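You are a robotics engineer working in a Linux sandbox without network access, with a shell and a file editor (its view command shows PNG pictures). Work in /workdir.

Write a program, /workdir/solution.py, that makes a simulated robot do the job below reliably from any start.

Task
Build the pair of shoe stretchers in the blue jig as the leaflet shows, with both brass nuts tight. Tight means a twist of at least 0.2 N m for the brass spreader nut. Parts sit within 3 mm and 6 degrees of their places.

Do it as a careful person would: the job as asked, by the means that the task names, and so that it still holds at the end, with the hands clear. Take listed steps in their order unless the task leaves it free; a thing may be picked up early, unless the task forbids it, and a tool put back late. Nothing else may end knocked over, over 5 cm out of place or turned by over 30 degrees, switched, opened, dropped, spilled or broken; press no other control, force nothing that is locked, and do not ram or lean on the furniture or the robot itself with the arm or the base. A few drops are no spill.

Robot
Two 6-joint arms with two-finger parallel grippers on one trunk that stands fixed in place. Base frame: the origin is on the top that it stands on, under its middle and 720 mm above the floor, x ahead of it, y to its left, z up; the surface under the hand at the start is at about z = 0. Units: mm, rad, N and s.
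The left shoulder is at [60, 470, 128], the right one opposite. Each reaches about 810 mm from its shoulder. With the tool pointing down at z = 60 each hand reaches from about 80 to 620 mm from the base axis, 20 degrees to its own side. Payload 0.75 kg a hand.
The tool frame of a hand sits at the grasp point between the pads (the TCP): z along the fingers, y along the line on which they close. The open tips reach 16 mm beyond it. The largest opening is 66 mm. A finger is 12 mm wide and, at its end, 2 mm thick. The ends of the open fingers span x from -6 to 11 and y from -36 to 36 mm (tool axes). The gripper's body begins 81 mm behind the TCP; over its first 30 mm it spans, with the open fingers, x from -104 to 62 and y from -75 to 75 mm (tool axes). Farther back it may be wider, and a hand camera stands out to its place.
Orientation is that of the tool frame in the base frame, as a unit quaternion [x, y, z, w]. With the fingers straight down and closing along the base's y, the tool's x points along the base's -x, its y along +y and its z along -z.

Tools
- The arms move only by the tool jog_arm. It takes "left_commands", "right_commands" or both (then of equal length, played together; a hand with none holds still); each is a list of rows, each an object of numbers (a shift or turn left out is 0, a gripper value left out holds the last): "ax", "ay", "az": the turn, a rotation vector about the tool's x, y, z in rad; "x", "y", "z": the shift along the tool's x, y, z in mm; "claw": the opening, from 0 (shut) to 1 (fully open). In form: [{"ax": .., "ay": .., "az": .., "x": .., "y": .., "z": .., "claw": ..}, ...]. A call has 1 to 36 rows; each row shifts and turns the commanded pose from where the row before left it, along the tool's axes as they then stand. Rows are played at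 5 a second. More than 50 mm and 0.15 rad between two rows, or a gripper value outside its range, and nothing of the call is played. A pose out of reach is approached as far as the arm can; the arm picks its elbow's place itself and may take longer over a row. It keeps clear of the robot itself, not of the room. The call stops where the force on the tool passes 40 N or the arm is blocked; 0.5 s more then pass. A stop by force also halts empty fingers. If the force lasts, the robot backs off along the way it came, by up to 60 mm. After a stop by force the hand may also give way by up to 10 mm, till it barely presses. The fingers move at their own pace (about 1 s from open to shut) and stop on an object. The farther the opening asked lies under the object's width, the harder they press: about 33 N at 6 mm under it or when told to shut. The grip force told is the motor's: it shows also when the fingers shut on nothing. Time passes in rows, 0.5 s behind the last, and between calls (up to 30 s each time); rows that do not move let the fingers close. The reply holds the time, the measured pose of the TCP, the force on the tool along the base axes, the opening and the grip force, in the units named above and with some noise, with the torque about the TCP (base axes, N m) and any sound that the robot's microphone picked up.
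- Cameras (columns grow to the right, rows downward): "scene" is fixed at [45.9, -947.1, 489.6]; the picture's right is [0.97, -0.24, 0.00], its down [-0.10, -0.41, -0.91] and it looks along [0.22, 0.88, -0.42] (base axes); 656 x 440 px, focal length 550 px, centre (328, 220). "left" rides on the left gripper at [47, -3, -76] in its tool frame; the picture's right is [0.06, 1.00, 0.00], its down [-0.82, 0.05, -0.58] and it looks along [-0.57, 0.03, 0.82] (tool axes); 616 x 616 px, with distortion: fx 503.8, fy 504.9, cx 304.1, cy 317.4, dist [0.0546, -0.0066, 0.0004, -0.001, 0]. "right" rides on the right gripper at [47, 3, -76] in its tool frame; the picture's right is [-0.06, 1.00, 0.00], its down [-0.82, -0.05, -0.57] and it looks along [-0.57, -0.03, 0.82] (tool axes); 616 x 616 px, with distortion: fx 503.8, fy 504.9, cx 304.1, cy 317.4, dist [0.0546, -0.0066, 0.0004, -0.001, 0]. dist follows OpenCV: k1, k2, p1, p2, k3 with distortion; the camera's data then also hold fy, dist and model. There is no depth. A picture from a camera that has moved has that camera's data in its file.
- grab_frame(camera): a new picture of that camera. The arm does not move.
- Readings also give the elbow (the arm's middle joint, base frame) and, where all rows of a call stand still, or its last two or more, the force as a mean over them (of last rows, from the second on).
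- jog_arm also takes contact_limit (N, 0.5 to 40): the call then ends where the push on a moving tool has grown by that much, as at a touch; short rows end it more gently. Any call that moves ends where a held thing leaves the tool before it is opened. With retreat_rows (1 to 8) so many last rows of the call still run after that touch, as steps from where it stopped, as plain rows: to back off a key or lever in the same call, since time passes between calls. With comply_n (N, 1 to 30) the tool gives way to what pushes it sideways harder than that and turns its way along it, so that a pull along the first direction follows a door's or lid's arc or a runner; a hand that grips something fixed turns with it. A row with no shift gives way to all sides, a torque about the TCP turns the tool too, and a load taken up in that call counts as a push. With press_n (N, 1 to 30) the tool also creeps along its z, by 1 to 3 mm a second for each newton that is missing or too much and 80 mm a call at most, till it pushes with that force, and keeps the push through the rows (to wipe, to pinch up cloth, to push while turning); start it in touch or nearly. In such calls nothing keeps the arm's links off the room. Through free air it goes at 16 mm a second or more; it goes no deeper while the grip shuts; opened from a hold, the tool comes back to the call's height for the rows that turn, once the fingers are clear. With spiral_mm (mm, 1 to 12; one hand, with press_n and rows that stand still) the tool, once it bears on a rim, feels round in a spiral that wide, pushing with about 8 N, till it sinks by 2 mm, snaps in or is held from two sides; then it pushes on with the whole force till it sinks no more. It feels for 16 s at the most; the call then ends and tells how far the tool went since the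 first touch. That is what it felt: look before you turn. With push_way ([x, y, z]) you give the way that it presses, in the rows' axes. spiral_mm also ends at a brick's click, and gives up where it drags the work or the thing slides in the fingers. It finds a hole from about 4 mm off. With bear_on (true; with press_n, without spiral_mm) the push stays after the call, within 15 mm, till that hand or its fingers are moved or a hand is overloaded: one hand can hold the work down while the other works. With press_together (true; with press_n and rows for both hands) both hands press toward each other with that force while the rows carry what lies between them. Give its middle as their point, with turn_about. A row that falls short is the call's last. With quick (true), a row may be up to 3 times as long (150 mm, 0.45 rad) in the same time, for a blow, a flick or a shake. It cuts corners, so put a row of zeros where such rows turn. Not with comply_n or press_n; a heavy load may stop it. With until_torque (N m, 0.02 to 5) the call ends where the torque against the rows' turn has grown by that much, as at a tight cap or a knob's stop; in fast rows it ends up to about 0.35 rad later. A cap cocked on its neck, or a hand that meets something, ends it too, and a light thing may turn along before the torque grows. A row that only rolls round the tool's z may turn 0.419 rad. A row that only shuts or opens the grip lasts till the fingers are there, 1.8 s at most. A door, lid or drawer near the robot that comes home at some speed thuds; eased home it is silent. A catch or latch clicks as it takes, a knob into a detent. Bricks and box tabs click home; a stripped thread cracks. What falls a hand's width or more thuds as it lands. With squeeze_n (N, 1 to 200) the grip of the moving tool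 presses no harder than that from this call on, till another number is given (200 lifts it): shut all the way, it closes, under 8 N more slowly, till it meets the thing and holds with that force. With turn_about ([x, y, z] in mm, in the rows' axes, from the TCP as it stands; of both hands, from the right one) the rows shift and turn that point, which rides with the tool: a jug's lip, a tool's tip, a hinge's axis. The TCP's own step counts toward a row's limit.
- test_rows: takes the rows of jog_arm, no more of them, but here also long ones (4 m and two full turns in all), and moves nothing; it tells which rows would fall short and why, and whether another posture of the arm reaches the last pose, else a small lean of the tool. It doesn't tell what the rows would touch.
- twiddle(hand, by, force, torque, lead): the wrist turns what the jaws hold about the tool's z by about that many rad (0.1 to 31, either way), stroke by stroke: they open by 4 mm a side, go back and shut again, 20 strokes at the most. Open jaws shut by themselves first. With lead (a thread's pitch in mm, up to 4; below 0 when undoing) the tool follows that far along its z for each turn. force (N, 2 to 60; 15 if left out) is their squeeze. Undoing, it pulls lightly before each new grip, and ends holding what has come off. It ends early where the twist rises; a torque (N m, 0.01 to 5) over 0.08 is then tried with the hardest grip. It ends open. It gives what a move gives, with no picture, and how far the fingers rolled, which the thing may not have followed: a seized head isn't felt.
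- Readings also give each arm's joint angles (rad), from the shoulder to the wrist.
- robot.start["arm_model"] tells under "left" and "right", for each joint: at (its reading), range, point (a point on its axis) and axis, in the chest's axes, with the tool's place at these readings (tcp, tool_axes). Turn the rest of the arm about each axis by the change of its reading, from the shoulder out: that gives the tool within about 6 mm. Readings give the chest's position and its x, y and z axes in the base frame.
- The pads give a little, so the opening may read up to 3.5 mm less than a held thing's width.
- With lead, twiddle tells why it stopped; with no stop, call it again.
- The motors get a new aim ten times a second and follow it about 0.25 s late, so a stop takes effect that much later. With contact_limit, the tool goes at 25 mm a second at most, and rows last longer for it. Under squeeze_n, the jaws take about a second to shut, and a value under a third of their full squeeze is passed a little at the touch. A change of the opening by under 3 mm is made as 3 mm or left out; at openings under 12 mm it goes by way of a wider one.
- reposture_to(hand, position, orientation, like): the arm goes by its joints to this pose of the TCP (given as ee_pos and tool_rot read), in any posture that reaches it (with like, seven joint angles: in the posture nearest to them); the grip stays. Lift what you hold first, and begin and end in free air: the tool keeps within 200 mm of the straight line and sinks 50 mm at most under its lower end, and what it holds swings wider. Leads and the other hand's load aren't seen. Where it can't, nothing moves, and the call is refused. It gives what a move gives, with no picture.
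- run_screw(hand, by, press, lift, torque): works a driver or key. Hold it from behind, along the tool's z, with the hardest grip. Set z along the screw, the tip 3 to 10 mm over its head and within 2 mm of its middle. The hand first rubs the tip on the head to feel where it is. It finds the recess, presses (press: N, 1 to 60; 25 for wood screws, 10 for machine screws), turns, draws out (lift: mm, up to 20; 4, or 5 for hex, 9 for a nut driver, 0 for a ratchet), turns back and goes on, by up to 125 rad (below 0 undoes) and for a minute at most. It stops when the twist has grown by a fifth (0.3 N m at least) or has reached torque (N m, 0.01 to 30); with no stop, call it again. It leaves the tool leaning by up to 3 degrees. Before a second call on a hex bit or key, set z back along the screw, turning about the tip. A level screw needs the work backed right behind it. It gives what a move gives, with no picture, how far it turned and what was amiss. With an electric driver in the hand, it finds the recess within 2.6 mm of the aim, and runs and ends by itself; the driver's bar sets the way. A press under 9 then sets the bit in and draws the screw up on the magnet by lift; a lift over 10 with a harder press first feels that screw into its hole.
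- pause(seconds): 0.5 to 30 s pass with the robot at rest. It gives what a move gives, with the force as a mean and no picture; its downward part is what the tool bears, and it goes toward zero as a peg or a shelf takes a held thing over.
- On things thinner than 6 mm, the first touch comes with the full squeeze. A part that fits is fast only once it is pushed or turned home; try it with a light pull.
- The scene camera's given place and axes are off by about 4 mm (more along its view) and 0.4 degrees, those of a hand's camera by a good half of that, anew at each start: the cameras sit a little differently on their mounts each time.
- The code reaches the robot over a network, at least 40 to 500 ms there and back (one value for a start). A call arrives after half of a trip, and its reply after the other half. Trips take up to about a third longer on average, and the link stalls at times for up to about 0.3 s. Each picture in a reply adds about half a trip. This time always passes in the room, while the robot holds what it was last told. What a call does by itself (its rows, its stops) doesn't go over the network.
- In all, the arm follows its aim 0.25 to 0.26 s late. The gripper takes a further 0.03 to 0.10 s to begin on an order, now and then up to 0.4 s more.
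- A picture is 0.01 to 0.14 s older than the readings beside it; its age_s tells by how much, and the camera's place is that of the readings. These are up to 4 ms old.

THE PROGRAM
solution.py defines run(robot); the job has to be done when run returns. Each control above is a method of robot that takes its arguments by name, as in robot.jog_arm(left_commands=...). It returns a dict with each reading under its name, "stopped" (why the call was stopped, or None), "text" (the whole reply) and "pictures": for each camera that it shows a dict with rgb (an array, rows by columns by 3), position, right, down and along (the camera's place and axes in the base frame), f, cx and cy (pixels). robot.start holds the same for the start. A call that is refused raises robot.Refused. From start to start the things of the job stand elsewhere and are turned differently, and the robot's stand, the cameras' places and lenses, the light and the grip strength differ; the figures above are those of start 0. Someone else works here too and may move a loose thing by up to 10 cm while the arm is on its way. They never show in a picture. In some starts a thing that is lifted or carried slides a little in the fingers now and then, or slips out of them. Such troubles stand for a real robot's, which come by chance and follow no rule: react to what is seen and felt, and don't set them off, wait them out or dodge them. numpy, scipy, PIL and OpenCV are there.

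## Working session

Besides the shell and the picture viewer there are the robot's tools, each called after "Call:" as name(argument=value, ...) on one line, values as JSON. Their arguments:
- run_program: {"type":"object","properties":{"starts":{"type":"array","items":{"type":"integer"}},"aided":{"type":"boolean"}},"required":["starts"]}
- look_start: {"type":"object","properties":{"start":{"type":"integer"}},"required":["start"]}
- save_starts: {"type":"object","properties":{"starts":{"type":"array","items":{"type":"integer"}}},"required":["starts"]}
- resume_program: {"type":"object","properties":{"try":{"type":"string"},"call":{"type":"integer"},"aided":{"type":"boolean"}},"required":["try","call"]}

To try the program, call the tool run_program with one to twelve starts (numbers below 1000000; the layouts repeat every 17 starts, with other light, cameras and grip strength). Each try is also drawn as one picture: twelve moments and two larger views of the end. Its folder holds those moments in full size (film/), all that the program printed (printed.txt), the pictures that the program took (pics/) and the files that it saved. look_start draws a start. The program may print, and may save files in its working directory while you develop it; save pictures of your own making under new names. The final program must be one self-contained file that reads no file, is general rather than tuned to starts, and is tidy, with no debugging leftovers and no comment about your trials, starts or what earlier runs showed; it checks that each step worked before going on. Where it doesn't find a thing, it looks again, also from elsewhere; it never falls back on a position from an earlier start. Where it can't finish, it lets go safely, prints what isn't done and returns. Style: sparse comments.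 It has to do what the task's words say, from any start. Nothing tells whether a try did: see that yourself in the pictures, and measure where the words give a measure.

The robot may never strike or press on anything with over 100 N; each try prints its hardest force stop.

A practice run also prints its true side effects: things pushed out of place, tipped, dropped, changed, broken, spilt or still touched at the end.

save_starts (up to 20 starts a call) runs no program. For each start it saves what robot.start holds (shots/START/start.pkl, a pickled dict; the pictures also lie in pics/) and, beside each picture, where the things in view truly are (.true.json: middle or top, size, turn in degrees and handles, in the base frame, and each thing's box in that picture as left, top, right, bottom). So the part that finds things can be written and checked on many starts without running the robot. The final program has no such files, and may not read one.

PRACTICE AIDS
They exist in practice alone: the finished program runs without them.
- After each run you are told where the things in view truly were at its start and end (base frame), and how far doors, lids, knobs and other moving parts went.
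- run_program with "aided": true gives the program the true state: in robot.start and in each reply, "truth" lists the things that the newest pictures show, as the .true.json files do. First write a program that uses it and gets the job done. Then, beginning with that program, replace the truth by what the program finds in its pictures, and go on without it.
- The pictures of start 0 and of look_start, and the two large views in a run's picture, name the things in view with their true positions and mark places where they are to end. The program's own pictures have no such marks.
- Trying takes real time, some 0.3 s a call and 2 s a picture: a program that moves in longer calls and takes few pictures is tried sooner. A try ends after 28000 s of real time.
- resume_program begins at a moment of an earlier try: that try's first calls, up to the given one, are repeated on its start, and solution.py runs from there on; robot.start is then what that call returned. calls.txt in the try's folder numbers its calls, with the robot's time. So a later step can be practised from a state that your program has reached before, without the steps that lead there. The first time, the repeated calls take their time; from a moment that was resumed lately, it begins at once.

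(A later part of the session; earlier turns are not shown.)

View /workdir/my/a.png

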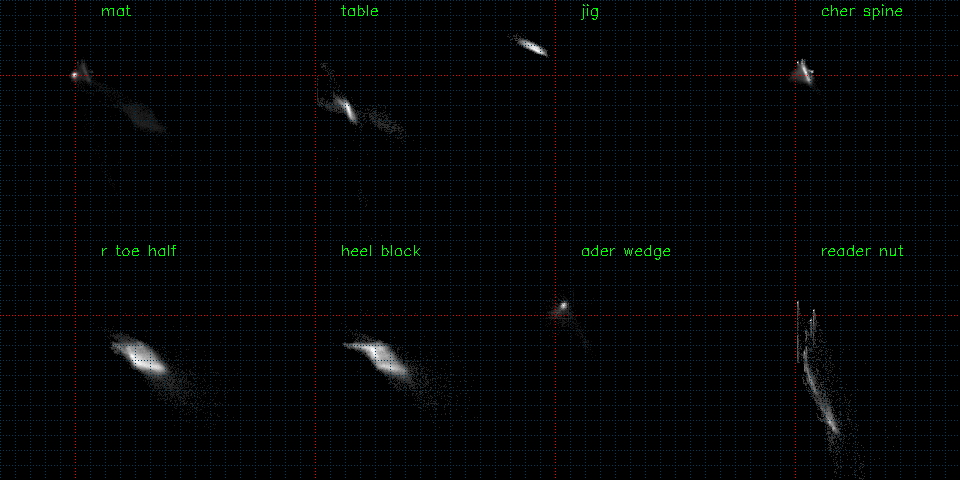

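```bash
cd /workdir/my && wc -l src/*.py && cat src/a_geometry.py src/b_shapes.py
```

```text
   74 src/a_geometry.py
  184 src/b_shapes.py
  158 src/c_arm.py
  182 src/d_vision.py
  172 src/f_cell.py
  770 total
"""Builds the two shoe stretchers in the jig.

Each arm calibrates itself on the jig, finds the parts by fitting their outlines to its pictures, and sets
them in place in the leaflet's order. Lengths are in mm. The work frame has its origin on the table under the
middle of the jig, x toward the toe end and z up.
"""
import functools
import itertools

import cv2
import numpy as np
from scipy.spatial import ConvexHull
from scipy.spatial.transform import Rotation

cv2.setNumThreads(1)
X, Y, Z = np.eye(3)


class Trouble(Exception):
    """A step went wrong and has to be tried again."""


# ---------------------------------------------------------------- poses

def make(position=(0, 0, 0), rotation=np.eye(3)):
    position, rotation = np.asarray(position, float), np.asarray(rotation, float)
    pose = np.zeros(np.broadcast_shapes(position.shape[:-1], rotation.shape[:-2]) + (4, 4))
    pose[..., :3, :3], pose[..., :3, 3], pose[..., 3, 3] = rotation, position, 1
    return pose


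def shift(x=0.0, y=0.0, z=0.0):
    return make((x, y, z))


def turn(axis, angle):
    angle = np.asarray(angle, float)[..., None, None]
    k = np.cross(np.eye(3), axis)
    return make(rotation=np.eye(3) + np.sin(angle) * k + (1 - np.cos(angle)) * (k @ k))


def inv(pose):
    back = np.swapaxes(pose[..., :3, :3], -1, -2)
    return make(-(back @ pose[..., :3, 3:])[..., 0], back)


def apply(pose, points):
    return points @ np.swapaxes(pose[..., :3, :3], -1, -2) + (pose[..., None, :3, 3] if pose.ndim > 2 else pose[:3, 3])


def exp6(twist):
    return make(twist[..., :3], Rotation.from_rotvec(twist[..., 3:]).as_matrix())


def log6(pose):
    return np.concatenate([pose[..., :3, 3], Rotation.from_matrix(pose[..., :3, :3]).as_rotvec()], -1)


def norm(v):
    return np.linalg.norm(v, axis=-1)


def unit(v):
    return v / norm(v)[..., None]


def stiffness(*sigmas):
    return np.diag(1 / np.array(sigmas, float) ** 2)


def degrees(start, stop, step):
    return np.radians(np.arange(start, stop + step / 2, step))


# ---------------------------------------------------------------- shapes

def box(x0, x1, y0, y1):
    return np.array([[x0, y0], [x1, y0], [x1, y1], [x0, y1]], float)


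def ring(x, y, radius, count=16):
    a = np.arange(count) * 2 * np.pi / count
    return np.c_[x + radius * np.cos(a), y + radius * np.sin(a)]


def rounded(x0, x1, y0, y1, radius):
    a = degrees(180, 270, 22.5)
    centres = box(x0 + radius, x1 - radius, y0 + radius, y1 - radius)
    return np.vstack([c + radius * np.c_[np.cos(a + k * np.pi / 2), np.sin(a + k * np.pi / 2)]
                      for k, c in enumerate(centres)])


def at(outline, *heights):
    return np.vstack([np.c_[outline, np.full(len(outline), float(z))] for z in heights])


def planes_of(points):
    return np.unique(np.round(ConvexHull(points).equations, 5), axis=0)


def outside(planes, points):
    """How far each point lies outside a convex solid, at least."""
    return (points @ planes[:, :3].T + planes[:, 3]).max(-1)


def skin(points, spacing):
    """Points spread over the hull of the given ones."""
    found = []
    for corners in points[ConvexHull(points).simplices]:
        n = int(norm(corners - np.roll(corners, 1, 0)).max() / spacing * 1.5) + 1
        i, j = np.triu_indices(n + 1)
        found.append(np.c_[i, j - i, n - j] / n @ corners)
    found = np.vstack([points] + found)
    return found[np.unique(np.round(found / spacing), axis=0, return_index=True)[1]]


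class Shape:
    """Convex solids together with the edges that can show in a picture."""

    def __init__(self):
        self.solids, self.corners, self.lines = [], [], []

    def solid(self, points, sharp=50, drawn=True):
        hull = ConvexHull(points)
        self.solids.append(planes_of(points))
        self.corners.append(points[hull.vertices])
        normals = hull.equations[:, :3]
        for face, k in itertools.product(range(len(normals) if drawn else 0), range(3)):
            other, ends = hull.neighbors[face, k], points[np.delete(hull.simplices[face], k)]
            bend = normals[face] @ normals[other]
            if other > face and bend < 0.999999:
                self.line(*ends, normals[face], normals[other], bend < np.cos(np.radians(sharp)))
        return self

    def line(self, a, b, normal, other, sharp=True):
        stops = np.linspace(a, b, int(np.ceil(norm(b - a) / 12)) + 1)
        self.lines += [np.r_[p, q, normal, other, sharp] for p, q in zip(stops, stops[1:])]

    def loop(self, points, normal):
        for a, b in zip(points, np.roll(points, -1, 0)):
            self.line(a, b, normal, normal)
        return self

    def bore(self, x, y, radius):
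        rim, planes = ring(x, y, radius), self.solids[0]
        upper = planes[planes[:, 2] > 0.05]
        top = (-(rim @ upper[:, :2].T + upper[:, 3]) / upper[:, 2]).min(1)
        return self.loop(np.c_[rim, top], Z).loop(at(rim, 0), -Z)

    def edges(self):
        return np.array(self.lines)

    def hull(self):
        points = np.vstack(self.corners)
        return points[ConvexHull(points).vertices]

    def middle(self):
        return (self.hull.min(0) + self.hull.max(0)) / 2

    def radius(self):
        return norm(self.hull - self.middle).max()

    def surface(self):
        return np.vstack([skin(points, 3.0) for points in self.corners])

    def sparse(self):
        return skin(self.hull, 8.0)

    def envelope(self):
        ways = unit(np.array([v for v in itertools.product((-2, -1, 0, 1, 2), repeat=3) if np.gcd.reduce(v) == 1]))
        return np.c_[ways, -(ways @ self.hull.T).max(1)]

    def hides(self, eye, points):
        hidden = np.zeros(len(points), bool)
        for planes in self.solids:
            a = planes[:, :3] @ eye + planes[:, 3] + 0.25
            b = points @ planes[:, :3].T + planes[:, 3] + 0.25
            t = a / np.where(a == b, 1e-9, a - b)
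            enter = np.where((a > 0) & (b <= 0), t, 0).max(1)
            leave = np.where((a <= 0) & (b > 0), t, 1).min(1)
            hidden |= (enter < leave) & ~((a > 0) & (b > 0)).any(1)
        return hidden


def spine_shape():
    shape = Shape().solid(at(rounded(0.3, 57.7, -14.7, 14.7, 4.5), 0, 4))
    shape.solid(at(rounded(132.3, 205.7, -29.7, 29.7, 4.5), 0, 4))
    for x in (52.3, 133.3):
        shape.solid(at(box(x, x + 4.2, -13.5, 13.5), 3, 21))
    for y in (-8, 8):
        shape.solid(at(ring(y, 15.1, 3.9, 20), 55.5, 134.3)[:, [2, 0, 1]])
    for x, y, top in ((10, 0, 30), (35, 0, 30), (158, -25, 30), (158, 25, 30), (196, -23, 24), (196, 23, 24)):
        shape.solid(np.vstack([at(ring(x, y, 3), 3, top - 2.5), at(ring(x, y, 1.5), top + 0.3)]))
    return shape.solid(at(ring(170, 0, 3), 3, 56.8))


def toe_shape(hand):
    section = np.array([(0, 0), (.9, 0), (.97, .2), (1, .33), (.96, .58), (.86, .76), (.66, .93), (.45, .99), (0, 1)])
    stations = ((0, 28.9, 33.4), (17.8, 32.5, 33.4), (44.1, 33, 33.3), (61.1, 30.65, 29.6), (76.7, 26.4, 24.5),
                (89.7, 20.2, 19.3), (100, 12, 14.2), (105.2, 3.7, 9.25))
    points = np.vstack([at(section * [hand * width, height], x)[:, [2, 0, 1]] for x, width, height in stations])
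    return Shape().solid(points).bore(18, 15 * hand, 3.5).bore(56, 13 * hand, 3.5)


def heel_shape():
    a, points = degrees(-90, 90, 15), []
    for z, half, length, bend in ((0, 20.45, 52.2, 31.5), (5.3, 22.15, 54.7, 34.4), (23, 22, 54.8, 34.8),
                                  (37.5, 19.75, 52, 32.7), (42, 16.75, 48, 29.2)):
        back = np.c_[-bend - (length - bend) * np.cos(a), half * np.sin(a)]
        points.append(at(np.vstack([back, [[0, half], [0, -half]]]), z))
    return Shape().solid(np.vstack(points)).bore(-15.1, 0, 3.5).bore(-40.1, 0, 3.5)


def wedge_shape():
    shape = Shape().solid(at(rounded(-15, 15, -19.9, 19.9, 5), 18.2, 26.9))
    shape.solid(np.vstack([at(box(-15, 15, -6.5, 6.5), 0), at(box(-15, 15, -9.55, 9.55), 18.6)]))
    return shape.bore(0, 0, 3.6)


def nut_shape():
    return Shape().solid(at(ring(0, 0, 12.8, 32), 0, 11.9)).bore(0, 0, 3.1)


MAT, JIG_TOP, POCKET_FLOOR, STATION = 11.0, 25.0, 21.0, 55.0
JIG_RIM = rounded(-135, 135, -104.9, 104.9, 7.8)
JIG = Shape().solid(at(JIG_RIM, MAT, JIG_TOP), sharp=180)


def bench_shape():
    shape = Shape().solid(at(JIG_RIM, MAT, JIG_TOP), drawn=False).loop(at(JIG_RIM, JIG_TOP), Z)
    for y, (x0, x1, half) in itertools.product((-STATION, STATION), ((12.4, 88.95, 31.25), (-119.55, -59.1, 16.25))):
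        rim = at(box(x0, x1, y - half, y + half), JIG_TOP)
        for a, b, wall in zip(rim, np.roll(rim, -1, 0), (Y, -X, -Y, X)):
            shape.line(a, b, wall, Z)
    return shape.loop(at(box(-146.4, 146.1, -416.6, 416.6), MAT - 0.25), Z)


BENCH = bench_shape()
PEGS = Shape().solid(at(ring(0, 365, 2.7, 8), MAT, 23)).solid(at(ring(75, 365, 2.7, 8), MAT, 23))
BOARD = at(box(-150, 150, -420, 420), -50, MAT)

MAX_OPENING = 66.0
FINGER = np.vstack([at(box(-3.5, 8.5, 0, 2), 16), at(box(-25, 30, 1, 23), -44), at(box(-19, 24, 1, 25), -74)])
HAND_BODY = [at(box(-22, 27, -76, 76), -72, -98), at(box(25, 62, -14, 14), -63, -90),
             at(box(-108, -22, -23, 23), -80, -128), at(box(-32, 32, -42, 42), -95, -230)]


def fingers(opening):
    return [(FINGER + Y * opening / 2) * [1, side, 1] for side in (-1, 1)]
```

```bash
cd /workdir/my && cat src/c_arm.py src/d_vision.py
```

```text
# ---------------------------------------------------------------- arms

UPPER_ARM, FOREARM, HAND = np.array([59.55, 0, 300]), 300.0, 199.75
LOWEST = np.array([-2.95, -1.72, 0.42, -2.9, 0.3, -2.93])
HIGHEST = np.array([2.95, 1.15, 2.95, 2.9, 2.1, 2.93])
PLAY = np.array([5.5, 12, 11, 4, 3, 8]) / 1000
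TRAVEL = np.array([2, 2, 1.5, 1, 1, 0.7])
DOWN = turn(Y, np.pi)
CALIBRATION_PRIOR = stiffness(*[0.04] * 6, 30, 30, 6, 0.008, 0.008, 0.06, *[2.5] * 3, *[0.005] * 3)
VIEW_NOISE = np.diag(np.array([0.3] * 3 + [0.001] * 3) ** 2)


def forward(q, side):
    """The tool's pose seen from the shoulder."""
    q = np.moveaxis(q, -1, 0)
    return (turn(Z, -side * q[0]) @ turn(Y, q[1]) @ make(UPPER_ARM) @ turn(Y, q[2]) @ shift(z=FOREARM)
            @ turn(Z, -side * q[3]) @ turn(Y, q[4]) @ shift(z=HAND) @ turn(Z, -side * q[5]))


def inverse(pose, side):
    wrist = pose[..., :3, 3] - HAND * pose[..., :3, 2]
    heading, upper = np.arctan2(wrist[..., 1], wrist[..., 0]), norm(UPPER_ARM)
    bend = np.arccos(np.clip((norm(wrist) ** 2 - upper ** 2 - FOREARM ** 2) / (2 * upper * FOREARM), -1, 1))
    crook = np.arctan2(UPPER_ARM[0], UPPER_ARM[2])
    lean = (np.arctan2(norm(wrist[..., :2]), wrist[..., 2]) - crook
            - np.arctan2(FOREARM * np.sin(bend), upper + FOREARM * np.cos(bend)))
    m = inv(turn(Z, heading) @ turn(Y, lean + bend + crook)) @ pose
    return np.stack([-side * heading, lean, bend + crook, -side * np.arctan2(m[..., 1, 2], m[..., 0, 2]),
                     np.arccos(np.clip(m[..., 2, 2], -1, 1)), -side * np.arctan2(m[..., 2, 1], -m[..., 2, 0])], -1)


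def camera_pose(picture):
    axes = np.array([picture['right'], picture['down'], picture['along']]).T
    return make(picture['position'], Rotation.from_matrix(axes).as_matrix())


class Arm:
    """One arm. Its joint offsets, its place and its camera's mount are learnt from pictures of the bench."""

    def __init__(self, robot, name):
        self.robot, self.name, self.side = robot, name, 1 if name == 'left' else -1
        reply = robot.pause(seconds=1)
        angles = np.delete(reply[name + '_joint angles'], 2)
        self.shoulder = np.array(reply[name + '_ee_pos']) - forward(angles, self.side)[:3, 3]
        self.read(reply)
        self.lead = np.zeros(6)
        self.base = make(self.shoulder)
        self.first = self.picture()
        self.mount = inv(self.base @ forward(self.q, self.side)) @ camera_pose(self.first)
        self.errors, self.spread, self.sightings = np.zeros(18), np.linalg.inv(CALIBRATION_PRIOR), []
        self.load = None

    def read(self, reply):
        pose = forward(np.delete(reply[self.name + '_joint angles'], 2), self.side)
        pose[:3, 3] = reply[self.name + '_ee_pos'] - self.shoulder
        self.q, self.opening = inverse(pose, self.side), reply[self.name + '_gripper_width']
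        return reply

    def call(self, control, **arguments):
        return self.read(getattr(self.robot, control)(**arguments))

    def picture(self):
        return self.robot.grab_frame(camera=self.name)['pictures'][self.name]

    def joints_at(self, picture):
        return inverse(make(-self.shoulder) @ camera_pose(picture) @ inv(self.mount), self.side)

    @property
    def root(self):
        return self.base @ exp6(self.errors[6:12])

    @property
    def eye(self):
        return self.mount @ exp6(self.errors[12:])

    def tool(self, q=None):
        return self.root @ forward((self.q if q is None else q) + self.errors[:6], self.side)

    def solve(self, pose):
        """Joint readings for tool poses, and how far they keep from the joints' limits."""
        q = inverse(inv(self.root) @ pose, self.side) - self.errors[:6]
        low, high = np.minimum(q, q + self.errors[:6]), np.maximum(q, q + self.errors[:6])
        return q, np.minimum(low - LOWEST, HIGHEST - high).min(-1)

    def camera_model(self, q):
        """Camera poses at these readings, and their change with each calibration value."""
        e = (self.errors + np.vstack([np.zeros(18), np.eye(18) * 1e-5]))
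        poses = ((self.base @ exp6(e[:, 6:12])) @ forward(q[:, None] + e[:, :6], self.side)
                 @ (self.mount @ exp6(e[:, 12:])))
        change = log6((inv(poses[:, :1]) @ poses[:, 1:]).reshape(-1, 4, 4)).reshape(-1, 18, 6) / 1e-5
        return poses[:, 0], np.swapaxes(change, 1, 2)

    def doubt(self, cameras, jacobians):
        """The covariance of these camera poses, and how many pixels the bench may seem out of place from them."""
        spread = jacobians @ self.spread @ np.swapaxes(jacobians, 1, 2) + VIEW_NOISE
        sigma = np.sqrt(np.diagonal(spread, axis1=1, axis2=2))
        angle = sigma[:, 3:5].max(1) + sigma[:, :3].max(1) / np.maximum(cameras[:, 2, 3] - MAT, 60)
        return spread, 2 * self.first['f'] * angle

    def learn(self, q, camera, information):
        weight = np.linalg.inv(np.linalg.inv(information + 1e-6 * np.eye(6)) + VIEW_NOISE)
        self.sightings.append((q, camera, weight))
        q, cameras, weights = map(np.array, zip(*self.sightings))
        trust = np.ones(len(q))
        for _ in range(4):
            poses, jacobian = self.camera_model(q)
            miss = log6(inv(poses) @ cameras)
            weighted = np.swapaxes(jacobian, 1, 2) @ weights * trust[:, None, None]
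            self.spread = np.linalg.inv(CALIBRATION_PRIOR + (weighted @ jacobian).sum(0))
            step = self.spread @ (np.einsum('nij,nj->i', weighted, miss) - CALIBRATION_PRIOR @ self.errors)
            self.errors = self.errors + step
            miss -= jacobian @ step
            trust = 1 / (1 + np.einsum('ni,nij,nj->n', miss, weights, miss) / 25)

    def jog(self, rows, **options):
        return self.call('jog_arm', **{self.name + '_commands': rows}, **options)

    def follow(self, path, opening=None, pace=45.0, touching=False):
        """Go through joint readings, leading each moving joint by the play that its friction causes."""
        aim, lead, begin = self.q.copy(), self.lead.copy(), self.q
        command, rows = aim + lead, []
        for q in path:
            moving = np.abs(q - aim) > 0.0008
            lead = np.where(moving, np.sign(q - aim) * PLAY, lead)
            stride, aim = np.abs(q - aim).max(), np.where(moving, q, aim)
            for count in itertools.count(int(stride / 0.2) + 1):
                poses = forward(np.linspace(command, aim + lead, count + 1), self.side)
                steps = log6(inv(poses[:-1]) @ poses[1:])
                if norm(steps[:, :3]).max() <= pace and norm(steps[:, 3:]).max() <= 0.145:
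                    break
            rows += [dict(zip(('x', 'y', 'z', 'ax', 'ay', 'az'), map(float, step))) for step in steps]
            command = aim + lead
        if opening is not None:
            rows[0]['claw'] = float(np.clip(opening / MAX_OPENING, 0, 1))
        for first in range(0, len(rows), 36):
            reply = self.jog(rows[first:first + 36])
            if reply['stopped'] or 'out of reach' in reply['text']:
                self.lead = np.zeros(6)
                raise Trouble(f'the {self.name} arm was stopped on its way')
        self.lead = command - self.q
        if not touching:
            moved = np.clip(np.abs(self.q - begin) / 0.03, 0, 1) * (np.abs(aim - begin) > 0.0008)
            self.lead = np.clip(self.lead + moved * (lead - self.lead), -1.3 * PLAY, 1.3 * PLAY)

    def glide(self, target, step=12.0, **options):
        """Go in a straight line."""
        start = self.tool()
        twist = log6(inv(start) @ target)
        count = int(max(norm(twist[:3]) / step, norm(twist[3:]) / 0.1)) + 1
        path, margin = self.solve(start @ exp6(np.linspace(0, twist, count + 1)[1:]))
        if margin.min() < -0.1 or np.abs(np.diff([self.q, *path], axis=0)).max() > 1:
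            raise Trouble(f'the {self.name} arm cannot go that way')
        self.follow(path, **options)

    def grip(self, opening):
        self.jog([{'claw': float(np.clip(opening / MAX_OPENING, 0, 1))}])


# ---------------------------------------------------------------- pictures

@functools.lru_cache
def lens_maps(f, fy, cx, cy, distortion, size):
    given, ideal = (np.array([[f, 0, cx], [0, v, cy], [0, 0, 1]]) for v in (fy, f))
    return cv2.initUndistortRectifyMap(given, np.array(distortion, float), None, ideal, size, cv2.CV_32FC1)


def sample(image, pixels):
    pixels = pixels.astype(np.float32)
    return cv2.remap(image, pixels[..., 0], pixels[..., 1], cv2.INTER_LINEAR, borderMode=cv2.BORDER_REPLICATE)


class View:
    """A hand camera's picture, free of distortion, with the fingers masked out."""

    def __init__(self, arm, picture):
        self.focal, self.centre = picture['f'], np.array([picture['cx'], picture['cy']])
        self.size = picture['rgb'].shape[1::-1]
        maps = lens_maps(self.focal, picture['fy'], *self.centre, tuple(picture['dist']), self.size)
        self.image = cv2.GaussianBlur(cv2.remap(picture['rgb'], *maps, cv2.INTER_CUBIC), (0, 0), 0.7)
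        self.arm, self.q, self.opening, self.sighting = arm, arm.joints_at(picture), arm.opening, None
        self.update()

    def update(self):
        self.pose = self.arm.tool(self.q) @ self.arm.eye
        if self.sighting:
            _, camera, weight = self.sighting
            self.pose = self.pose @ exp6(VIEW_NOISE @ weight @ log6(inv(self.pose) @ camera))
        self.tool = self.pose @ inv(self.arm.eye)
        hidden = np.zeros(self.size[::-1], np.uint8)
        for finger in fingers(self.opening):
            cv2.fillConvexPoly(hidden, cv2.convexHull(self.project(apply(self.tool, finger)).astype(np.int32)), 1)
        doubt = np.sqrt(np.diag(self.arm.spread)[12:14].max())
        hidden = cv2.dilate(hidden, np.ones((int(9 + 10 * doubt),) * 2, np.uint8))
        self.free = np.pad(hidden[14:-14, 14:-14] == 0, 14)

    def project(self, points):
        local = (points - self.pose[:3, 3]) @ self.pose[:3, :3]
        return local[..., :2] / np.maximum(local[..., 2:], 5) * self.focal + self.centre

    def rays(self, pixels):
        flat = (pixels - self.centre) / self.focal
        return unit(np.concatenate([flat, np.ones_like(flat[..., :1])], -1)) @ self.pose[:3, :3].T

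    def on_plane(self, pixels, height):
        rays = self.rays(pixels)
        return self.pose[:3, 3] + rays * (height - self.pose[2, 3]) / np.minimum(rays[..., 2:], -0.05)

    def sees(self, points):
        cells = np.clip(np.round(self.project(points)), 0, np.array(self.size) - 1).astype(int)
        return self.free[cells[..., 1], cells[..., 0]] & ((points - self.pose[:3, 3]) @ self.pose[:3, 2] > 15)

    def blueness(self):
        light = np.log(self.image + np.float32(8))
        return cv2.GaussianBlur(light[..., 2] - light[..., 0], (0, 0), 1)

    def outline(self, shape, pose, blockers=(), step=4):
        """Visible points on the shape's edges, with their pixels and the edges' outward normals."""
        eye, edges = apply(inv(pose), self.pose[:3, 3]), shape.edges
        toward = unit(eye - edges[:, :3])
        front, other = (toward * edges[:, 6:9]).sum(1), (toward * edges[:, 9:12]).sum(1)
        edges = edges[(front * other < 0) | (edges[:, 12] > 0) & (np.minimum(front, other) > 0.15)]
        ends = apply(pose, edges[:, :6].reshape(-1, 3))
        near = self.sees(ends).reshape(-1, 2).any(1)
        if not near.any():
            return np.zeros((0, 3)), np.zeros((0, 2)), np.zeros((0, 2))
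        edges, (a, b) = edges[near], np.swapaxes(self.project(ends).reshape(-1, 2, 2)[near], 0, 1)
        length = norm(b - a) + 1e-9
        total = np.r_[0, np.cumsum(length)]
        along = np.arange(step / 2, total[-1], step)
        i = np.searchsorted(total, along) - 1
        t = ((along - total[i]) / length[i])[:, None]
        local = edges[i, :3] * (1 - t) + edges[i, 3:6] * t
        points = apply(pose, local)
        pixels, normals = self.project(points), (b - a)[i][:, ::-1] * [1, -1] / length[i, None]
        outward = self.project(apply(pose, local + 0.2 * (edges[i, 6:9] + edges[i, 9:12]))) - pixels
        normals *= np.where((outward * normals).sum(1) < 0, -1, 1)[:, None]
        shown = self.sees(points) & ~shape.hides(eye, local)
        for blocker, place in blockers:
            back = inv(place)
            origin, ray = apply(back, self.pose[:3, 3]), unit(points - self.pose[:3, 3]) @ place[:3, :3]
            close = shown & (norm(np.cross(blocker.middle - origin, ray)) < blocker.radius)
            if close.any():
                shown[close] = ~blocker.hides(origin, apply(back, points[close]))
        return points[shown], pixels[shown], normals[shown]

    def nearest_edges(self, pixels, normals, span, mask=None):
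        """Offsets along the normals to the likeliest edge, and how distinct each is."""
        reach = np.arange(-int(span) - 2, int(span) + 3.0)
        line = pixels[:, None] + normals[:, None] * reach[:, None]
        aside = normals[:, None, ::-1] * [1.2, -1.2]
        profile = sum(sample(self.image if mask is None else mask, line + k * aside) / 3 for k in (-1, 0, 1))
        slope = (profile[:, 2:] - profile[:, :-2]) / 2
        slope = norm(slope) if mask is None else np.maximum(-slope, 0)
        peaks = (slope[:, 1:-1] >= slope[:, :-2]) & (slope[:, 1:-1] > slope[:, 2:])
        k = (peaks * np.sqrt(slope[:, 1:-1]) * np.exp(-1.5 * (reach[2:-2] / span) ** 2)).argmax(1)
        rows = np.arange(len(k))
        before, top, after = (slope[rows, k + i] for i in range(3))
        weight = peaks[rows, k] * np.clip(top / 3 - 0.4, 0, 1)
        offset = reach[k + 2] + 0.5 * (before - after) / np.minimum(before - 2 * top + after, -1e-6)
        return np.where(weight > 0, offset, 0), weight

    def pull(self, points, normals):
        """How far each point's pixel moves along its normal when the point moves."""
        local = (points - self.pose[:3, 3]) @ self.pose[:3, :3]
        depth = local[:, 2:]
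        return np.c_[normals, -(normals * local[:, :2]).sum(1, keepdims=True) / depth] * self.focal / depth \
            @ self.pose[:3, :3].T


def align(shape, pose, views, spans, prior, pivot=None, blockers=(), mask=None):
    """Move a shape onto the edges in the pictures. Gives its pose, the share of edges found and the information."""
    pivot = make(apply(pose, shape.middle)) if pivot is None else pivot
    start, total = inv(pivot) @ pose, np.eye(4)
    for span in spans:
        rows = []
        for view in views:
            points, pixels, normals = view.outline(shape, pose, blockers, 4 if span < 6 else 6)
            if len(points):
                pull = view.pull(points, normals) @ pivot[:3, :3]
                rows.append(np.c_[pull, np.cross(apply(inv(pivot), points), pull),
                                  np.column_stack(view.nearest_edges(pixels, normals, span, mask))])
        if sum(map(len, rows)) < 12:
            return pose, 0.0, np.zeros((6, 6))
        rows = np.vstack(rows)
        jacobian, offset, distinct = rows[:, :6], rows[:, 6], rows[:, 7]
        step, scale, gone = np.zeros(6), max(span / 2, 0.6), log6(total)
        for _ in range(6):
            weighted = jacobian.T * distinct / (1 + ((offset - jacobian @ step) / scale) ** 2) ** 2 / (2 * scale) ** 2
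            information = weighted @ jacobian
            step = np.linalg.solve(information + prior, weighted @ offset - prior @ gone)
            scale = max(scale * 0.75, span / 8, 0.6)
        total = exp6(step) @ total
        pose = pivot @ total @ start
    return pose, (distinct / (1 + (offset - jacobian @ step) ** 4)).mean(), information


def find_jig(view):
    """The pose of the blue rectangle that the picture shows, or None."""
    cells = np.stack(np.meshgrid(np.arange(20, 700, 4.0), np.arange(-400, 400, 4.0), indexing='ij'), -1)
    points = np.dstack([cells, np.full(cells.shape[:2], JIG_TOP)])
    seen = view.sees(points).astype(np.float32)
    blue = sample(view.blueness(), view.project(points)) * seen
    offsets = np.stack(np.meshgrid(*[np.arange(-216, 217, 4.0)] * 2, [0.0], indexing='ij'), -1)[:, :, 0]
    best = (0.12, None)
    for yaw in degrees(-30, 30, 3):
        beyond = (np.abs(apply(turn(Z, -yaw), offsets)[..., :2]) - JIG_RIM.max(0)).max(-1)
        inner, outer = (beyond < 0).astype(np.float32), ((beyond > 0) & (beyond < 30)).astype(np.float32)
        (a, count), (b, rim) = ([cv2.filter2D(m, -1, k, borderType=0) for m in (blue, seen)] for k in (inner, outer))
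        contrast = (a / (count + 1) - b / (rim + 1)) * (count > 0.6 * inner.sum()) * (rim > 0.4 * outer.sum())
        peak = np.unravel_index(contrast.argmax(), contrast.shape)
        if contrast[peak] > best[0]:
            best = (contrast[peak], shift(*cells[peak]) @ turn(Z, yaw))
    return best[1]


def calibrate(view, blockers):
    """Teach the arm what the bench's edges in this picture tell."""
    arm, pose = view.arm, np.eye(4)
    (spread,), (span,) = arm.doubt(*arm.camera_model(view.q[None]))
    prior = np.linalg.inv(spread * 4)
    if span > 12:
        blue, probes = view.blueness(), at(np.mgrid[-120:121:20, -240:241:20].reshape(2, -1).T, JIG_TOP)
        probes = probes[view.sees(probes)]
        on, off = np.abs(probes[:, 1]) < 90, np.abs(probes[:, 1]) > 120
        if min(on.sum(), off.sum()) < 12:
            return False
        values = sample(blue, view.project(probes)[None])[0]
        level = (np.percentile(values[on], 60) + np.percentile(values[off], 65)) / 2
        mask = cv2.GaussianBlur(np.clip((blue - level) * 800 + 50, 0, 100), (0, 0), 1)
        pose = align(JIG, pose, [view], np.geomspace(min(span, 60), 6, 6), prior, view.pose, blockers, mask)[0]
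    pivot = view.pose
    pose, score, information = align(BENCH, pose, [view], (min(span, 5), 3, 2.5), prior, pivot, blockers)
    if score < (0.75 if span > 8 else 0.55):
        return False
    arm.learn(view.q, inv(pose) @ pivot, information)
    view.sighting = arm.sightings[-1]
    view.update()
    return True
```

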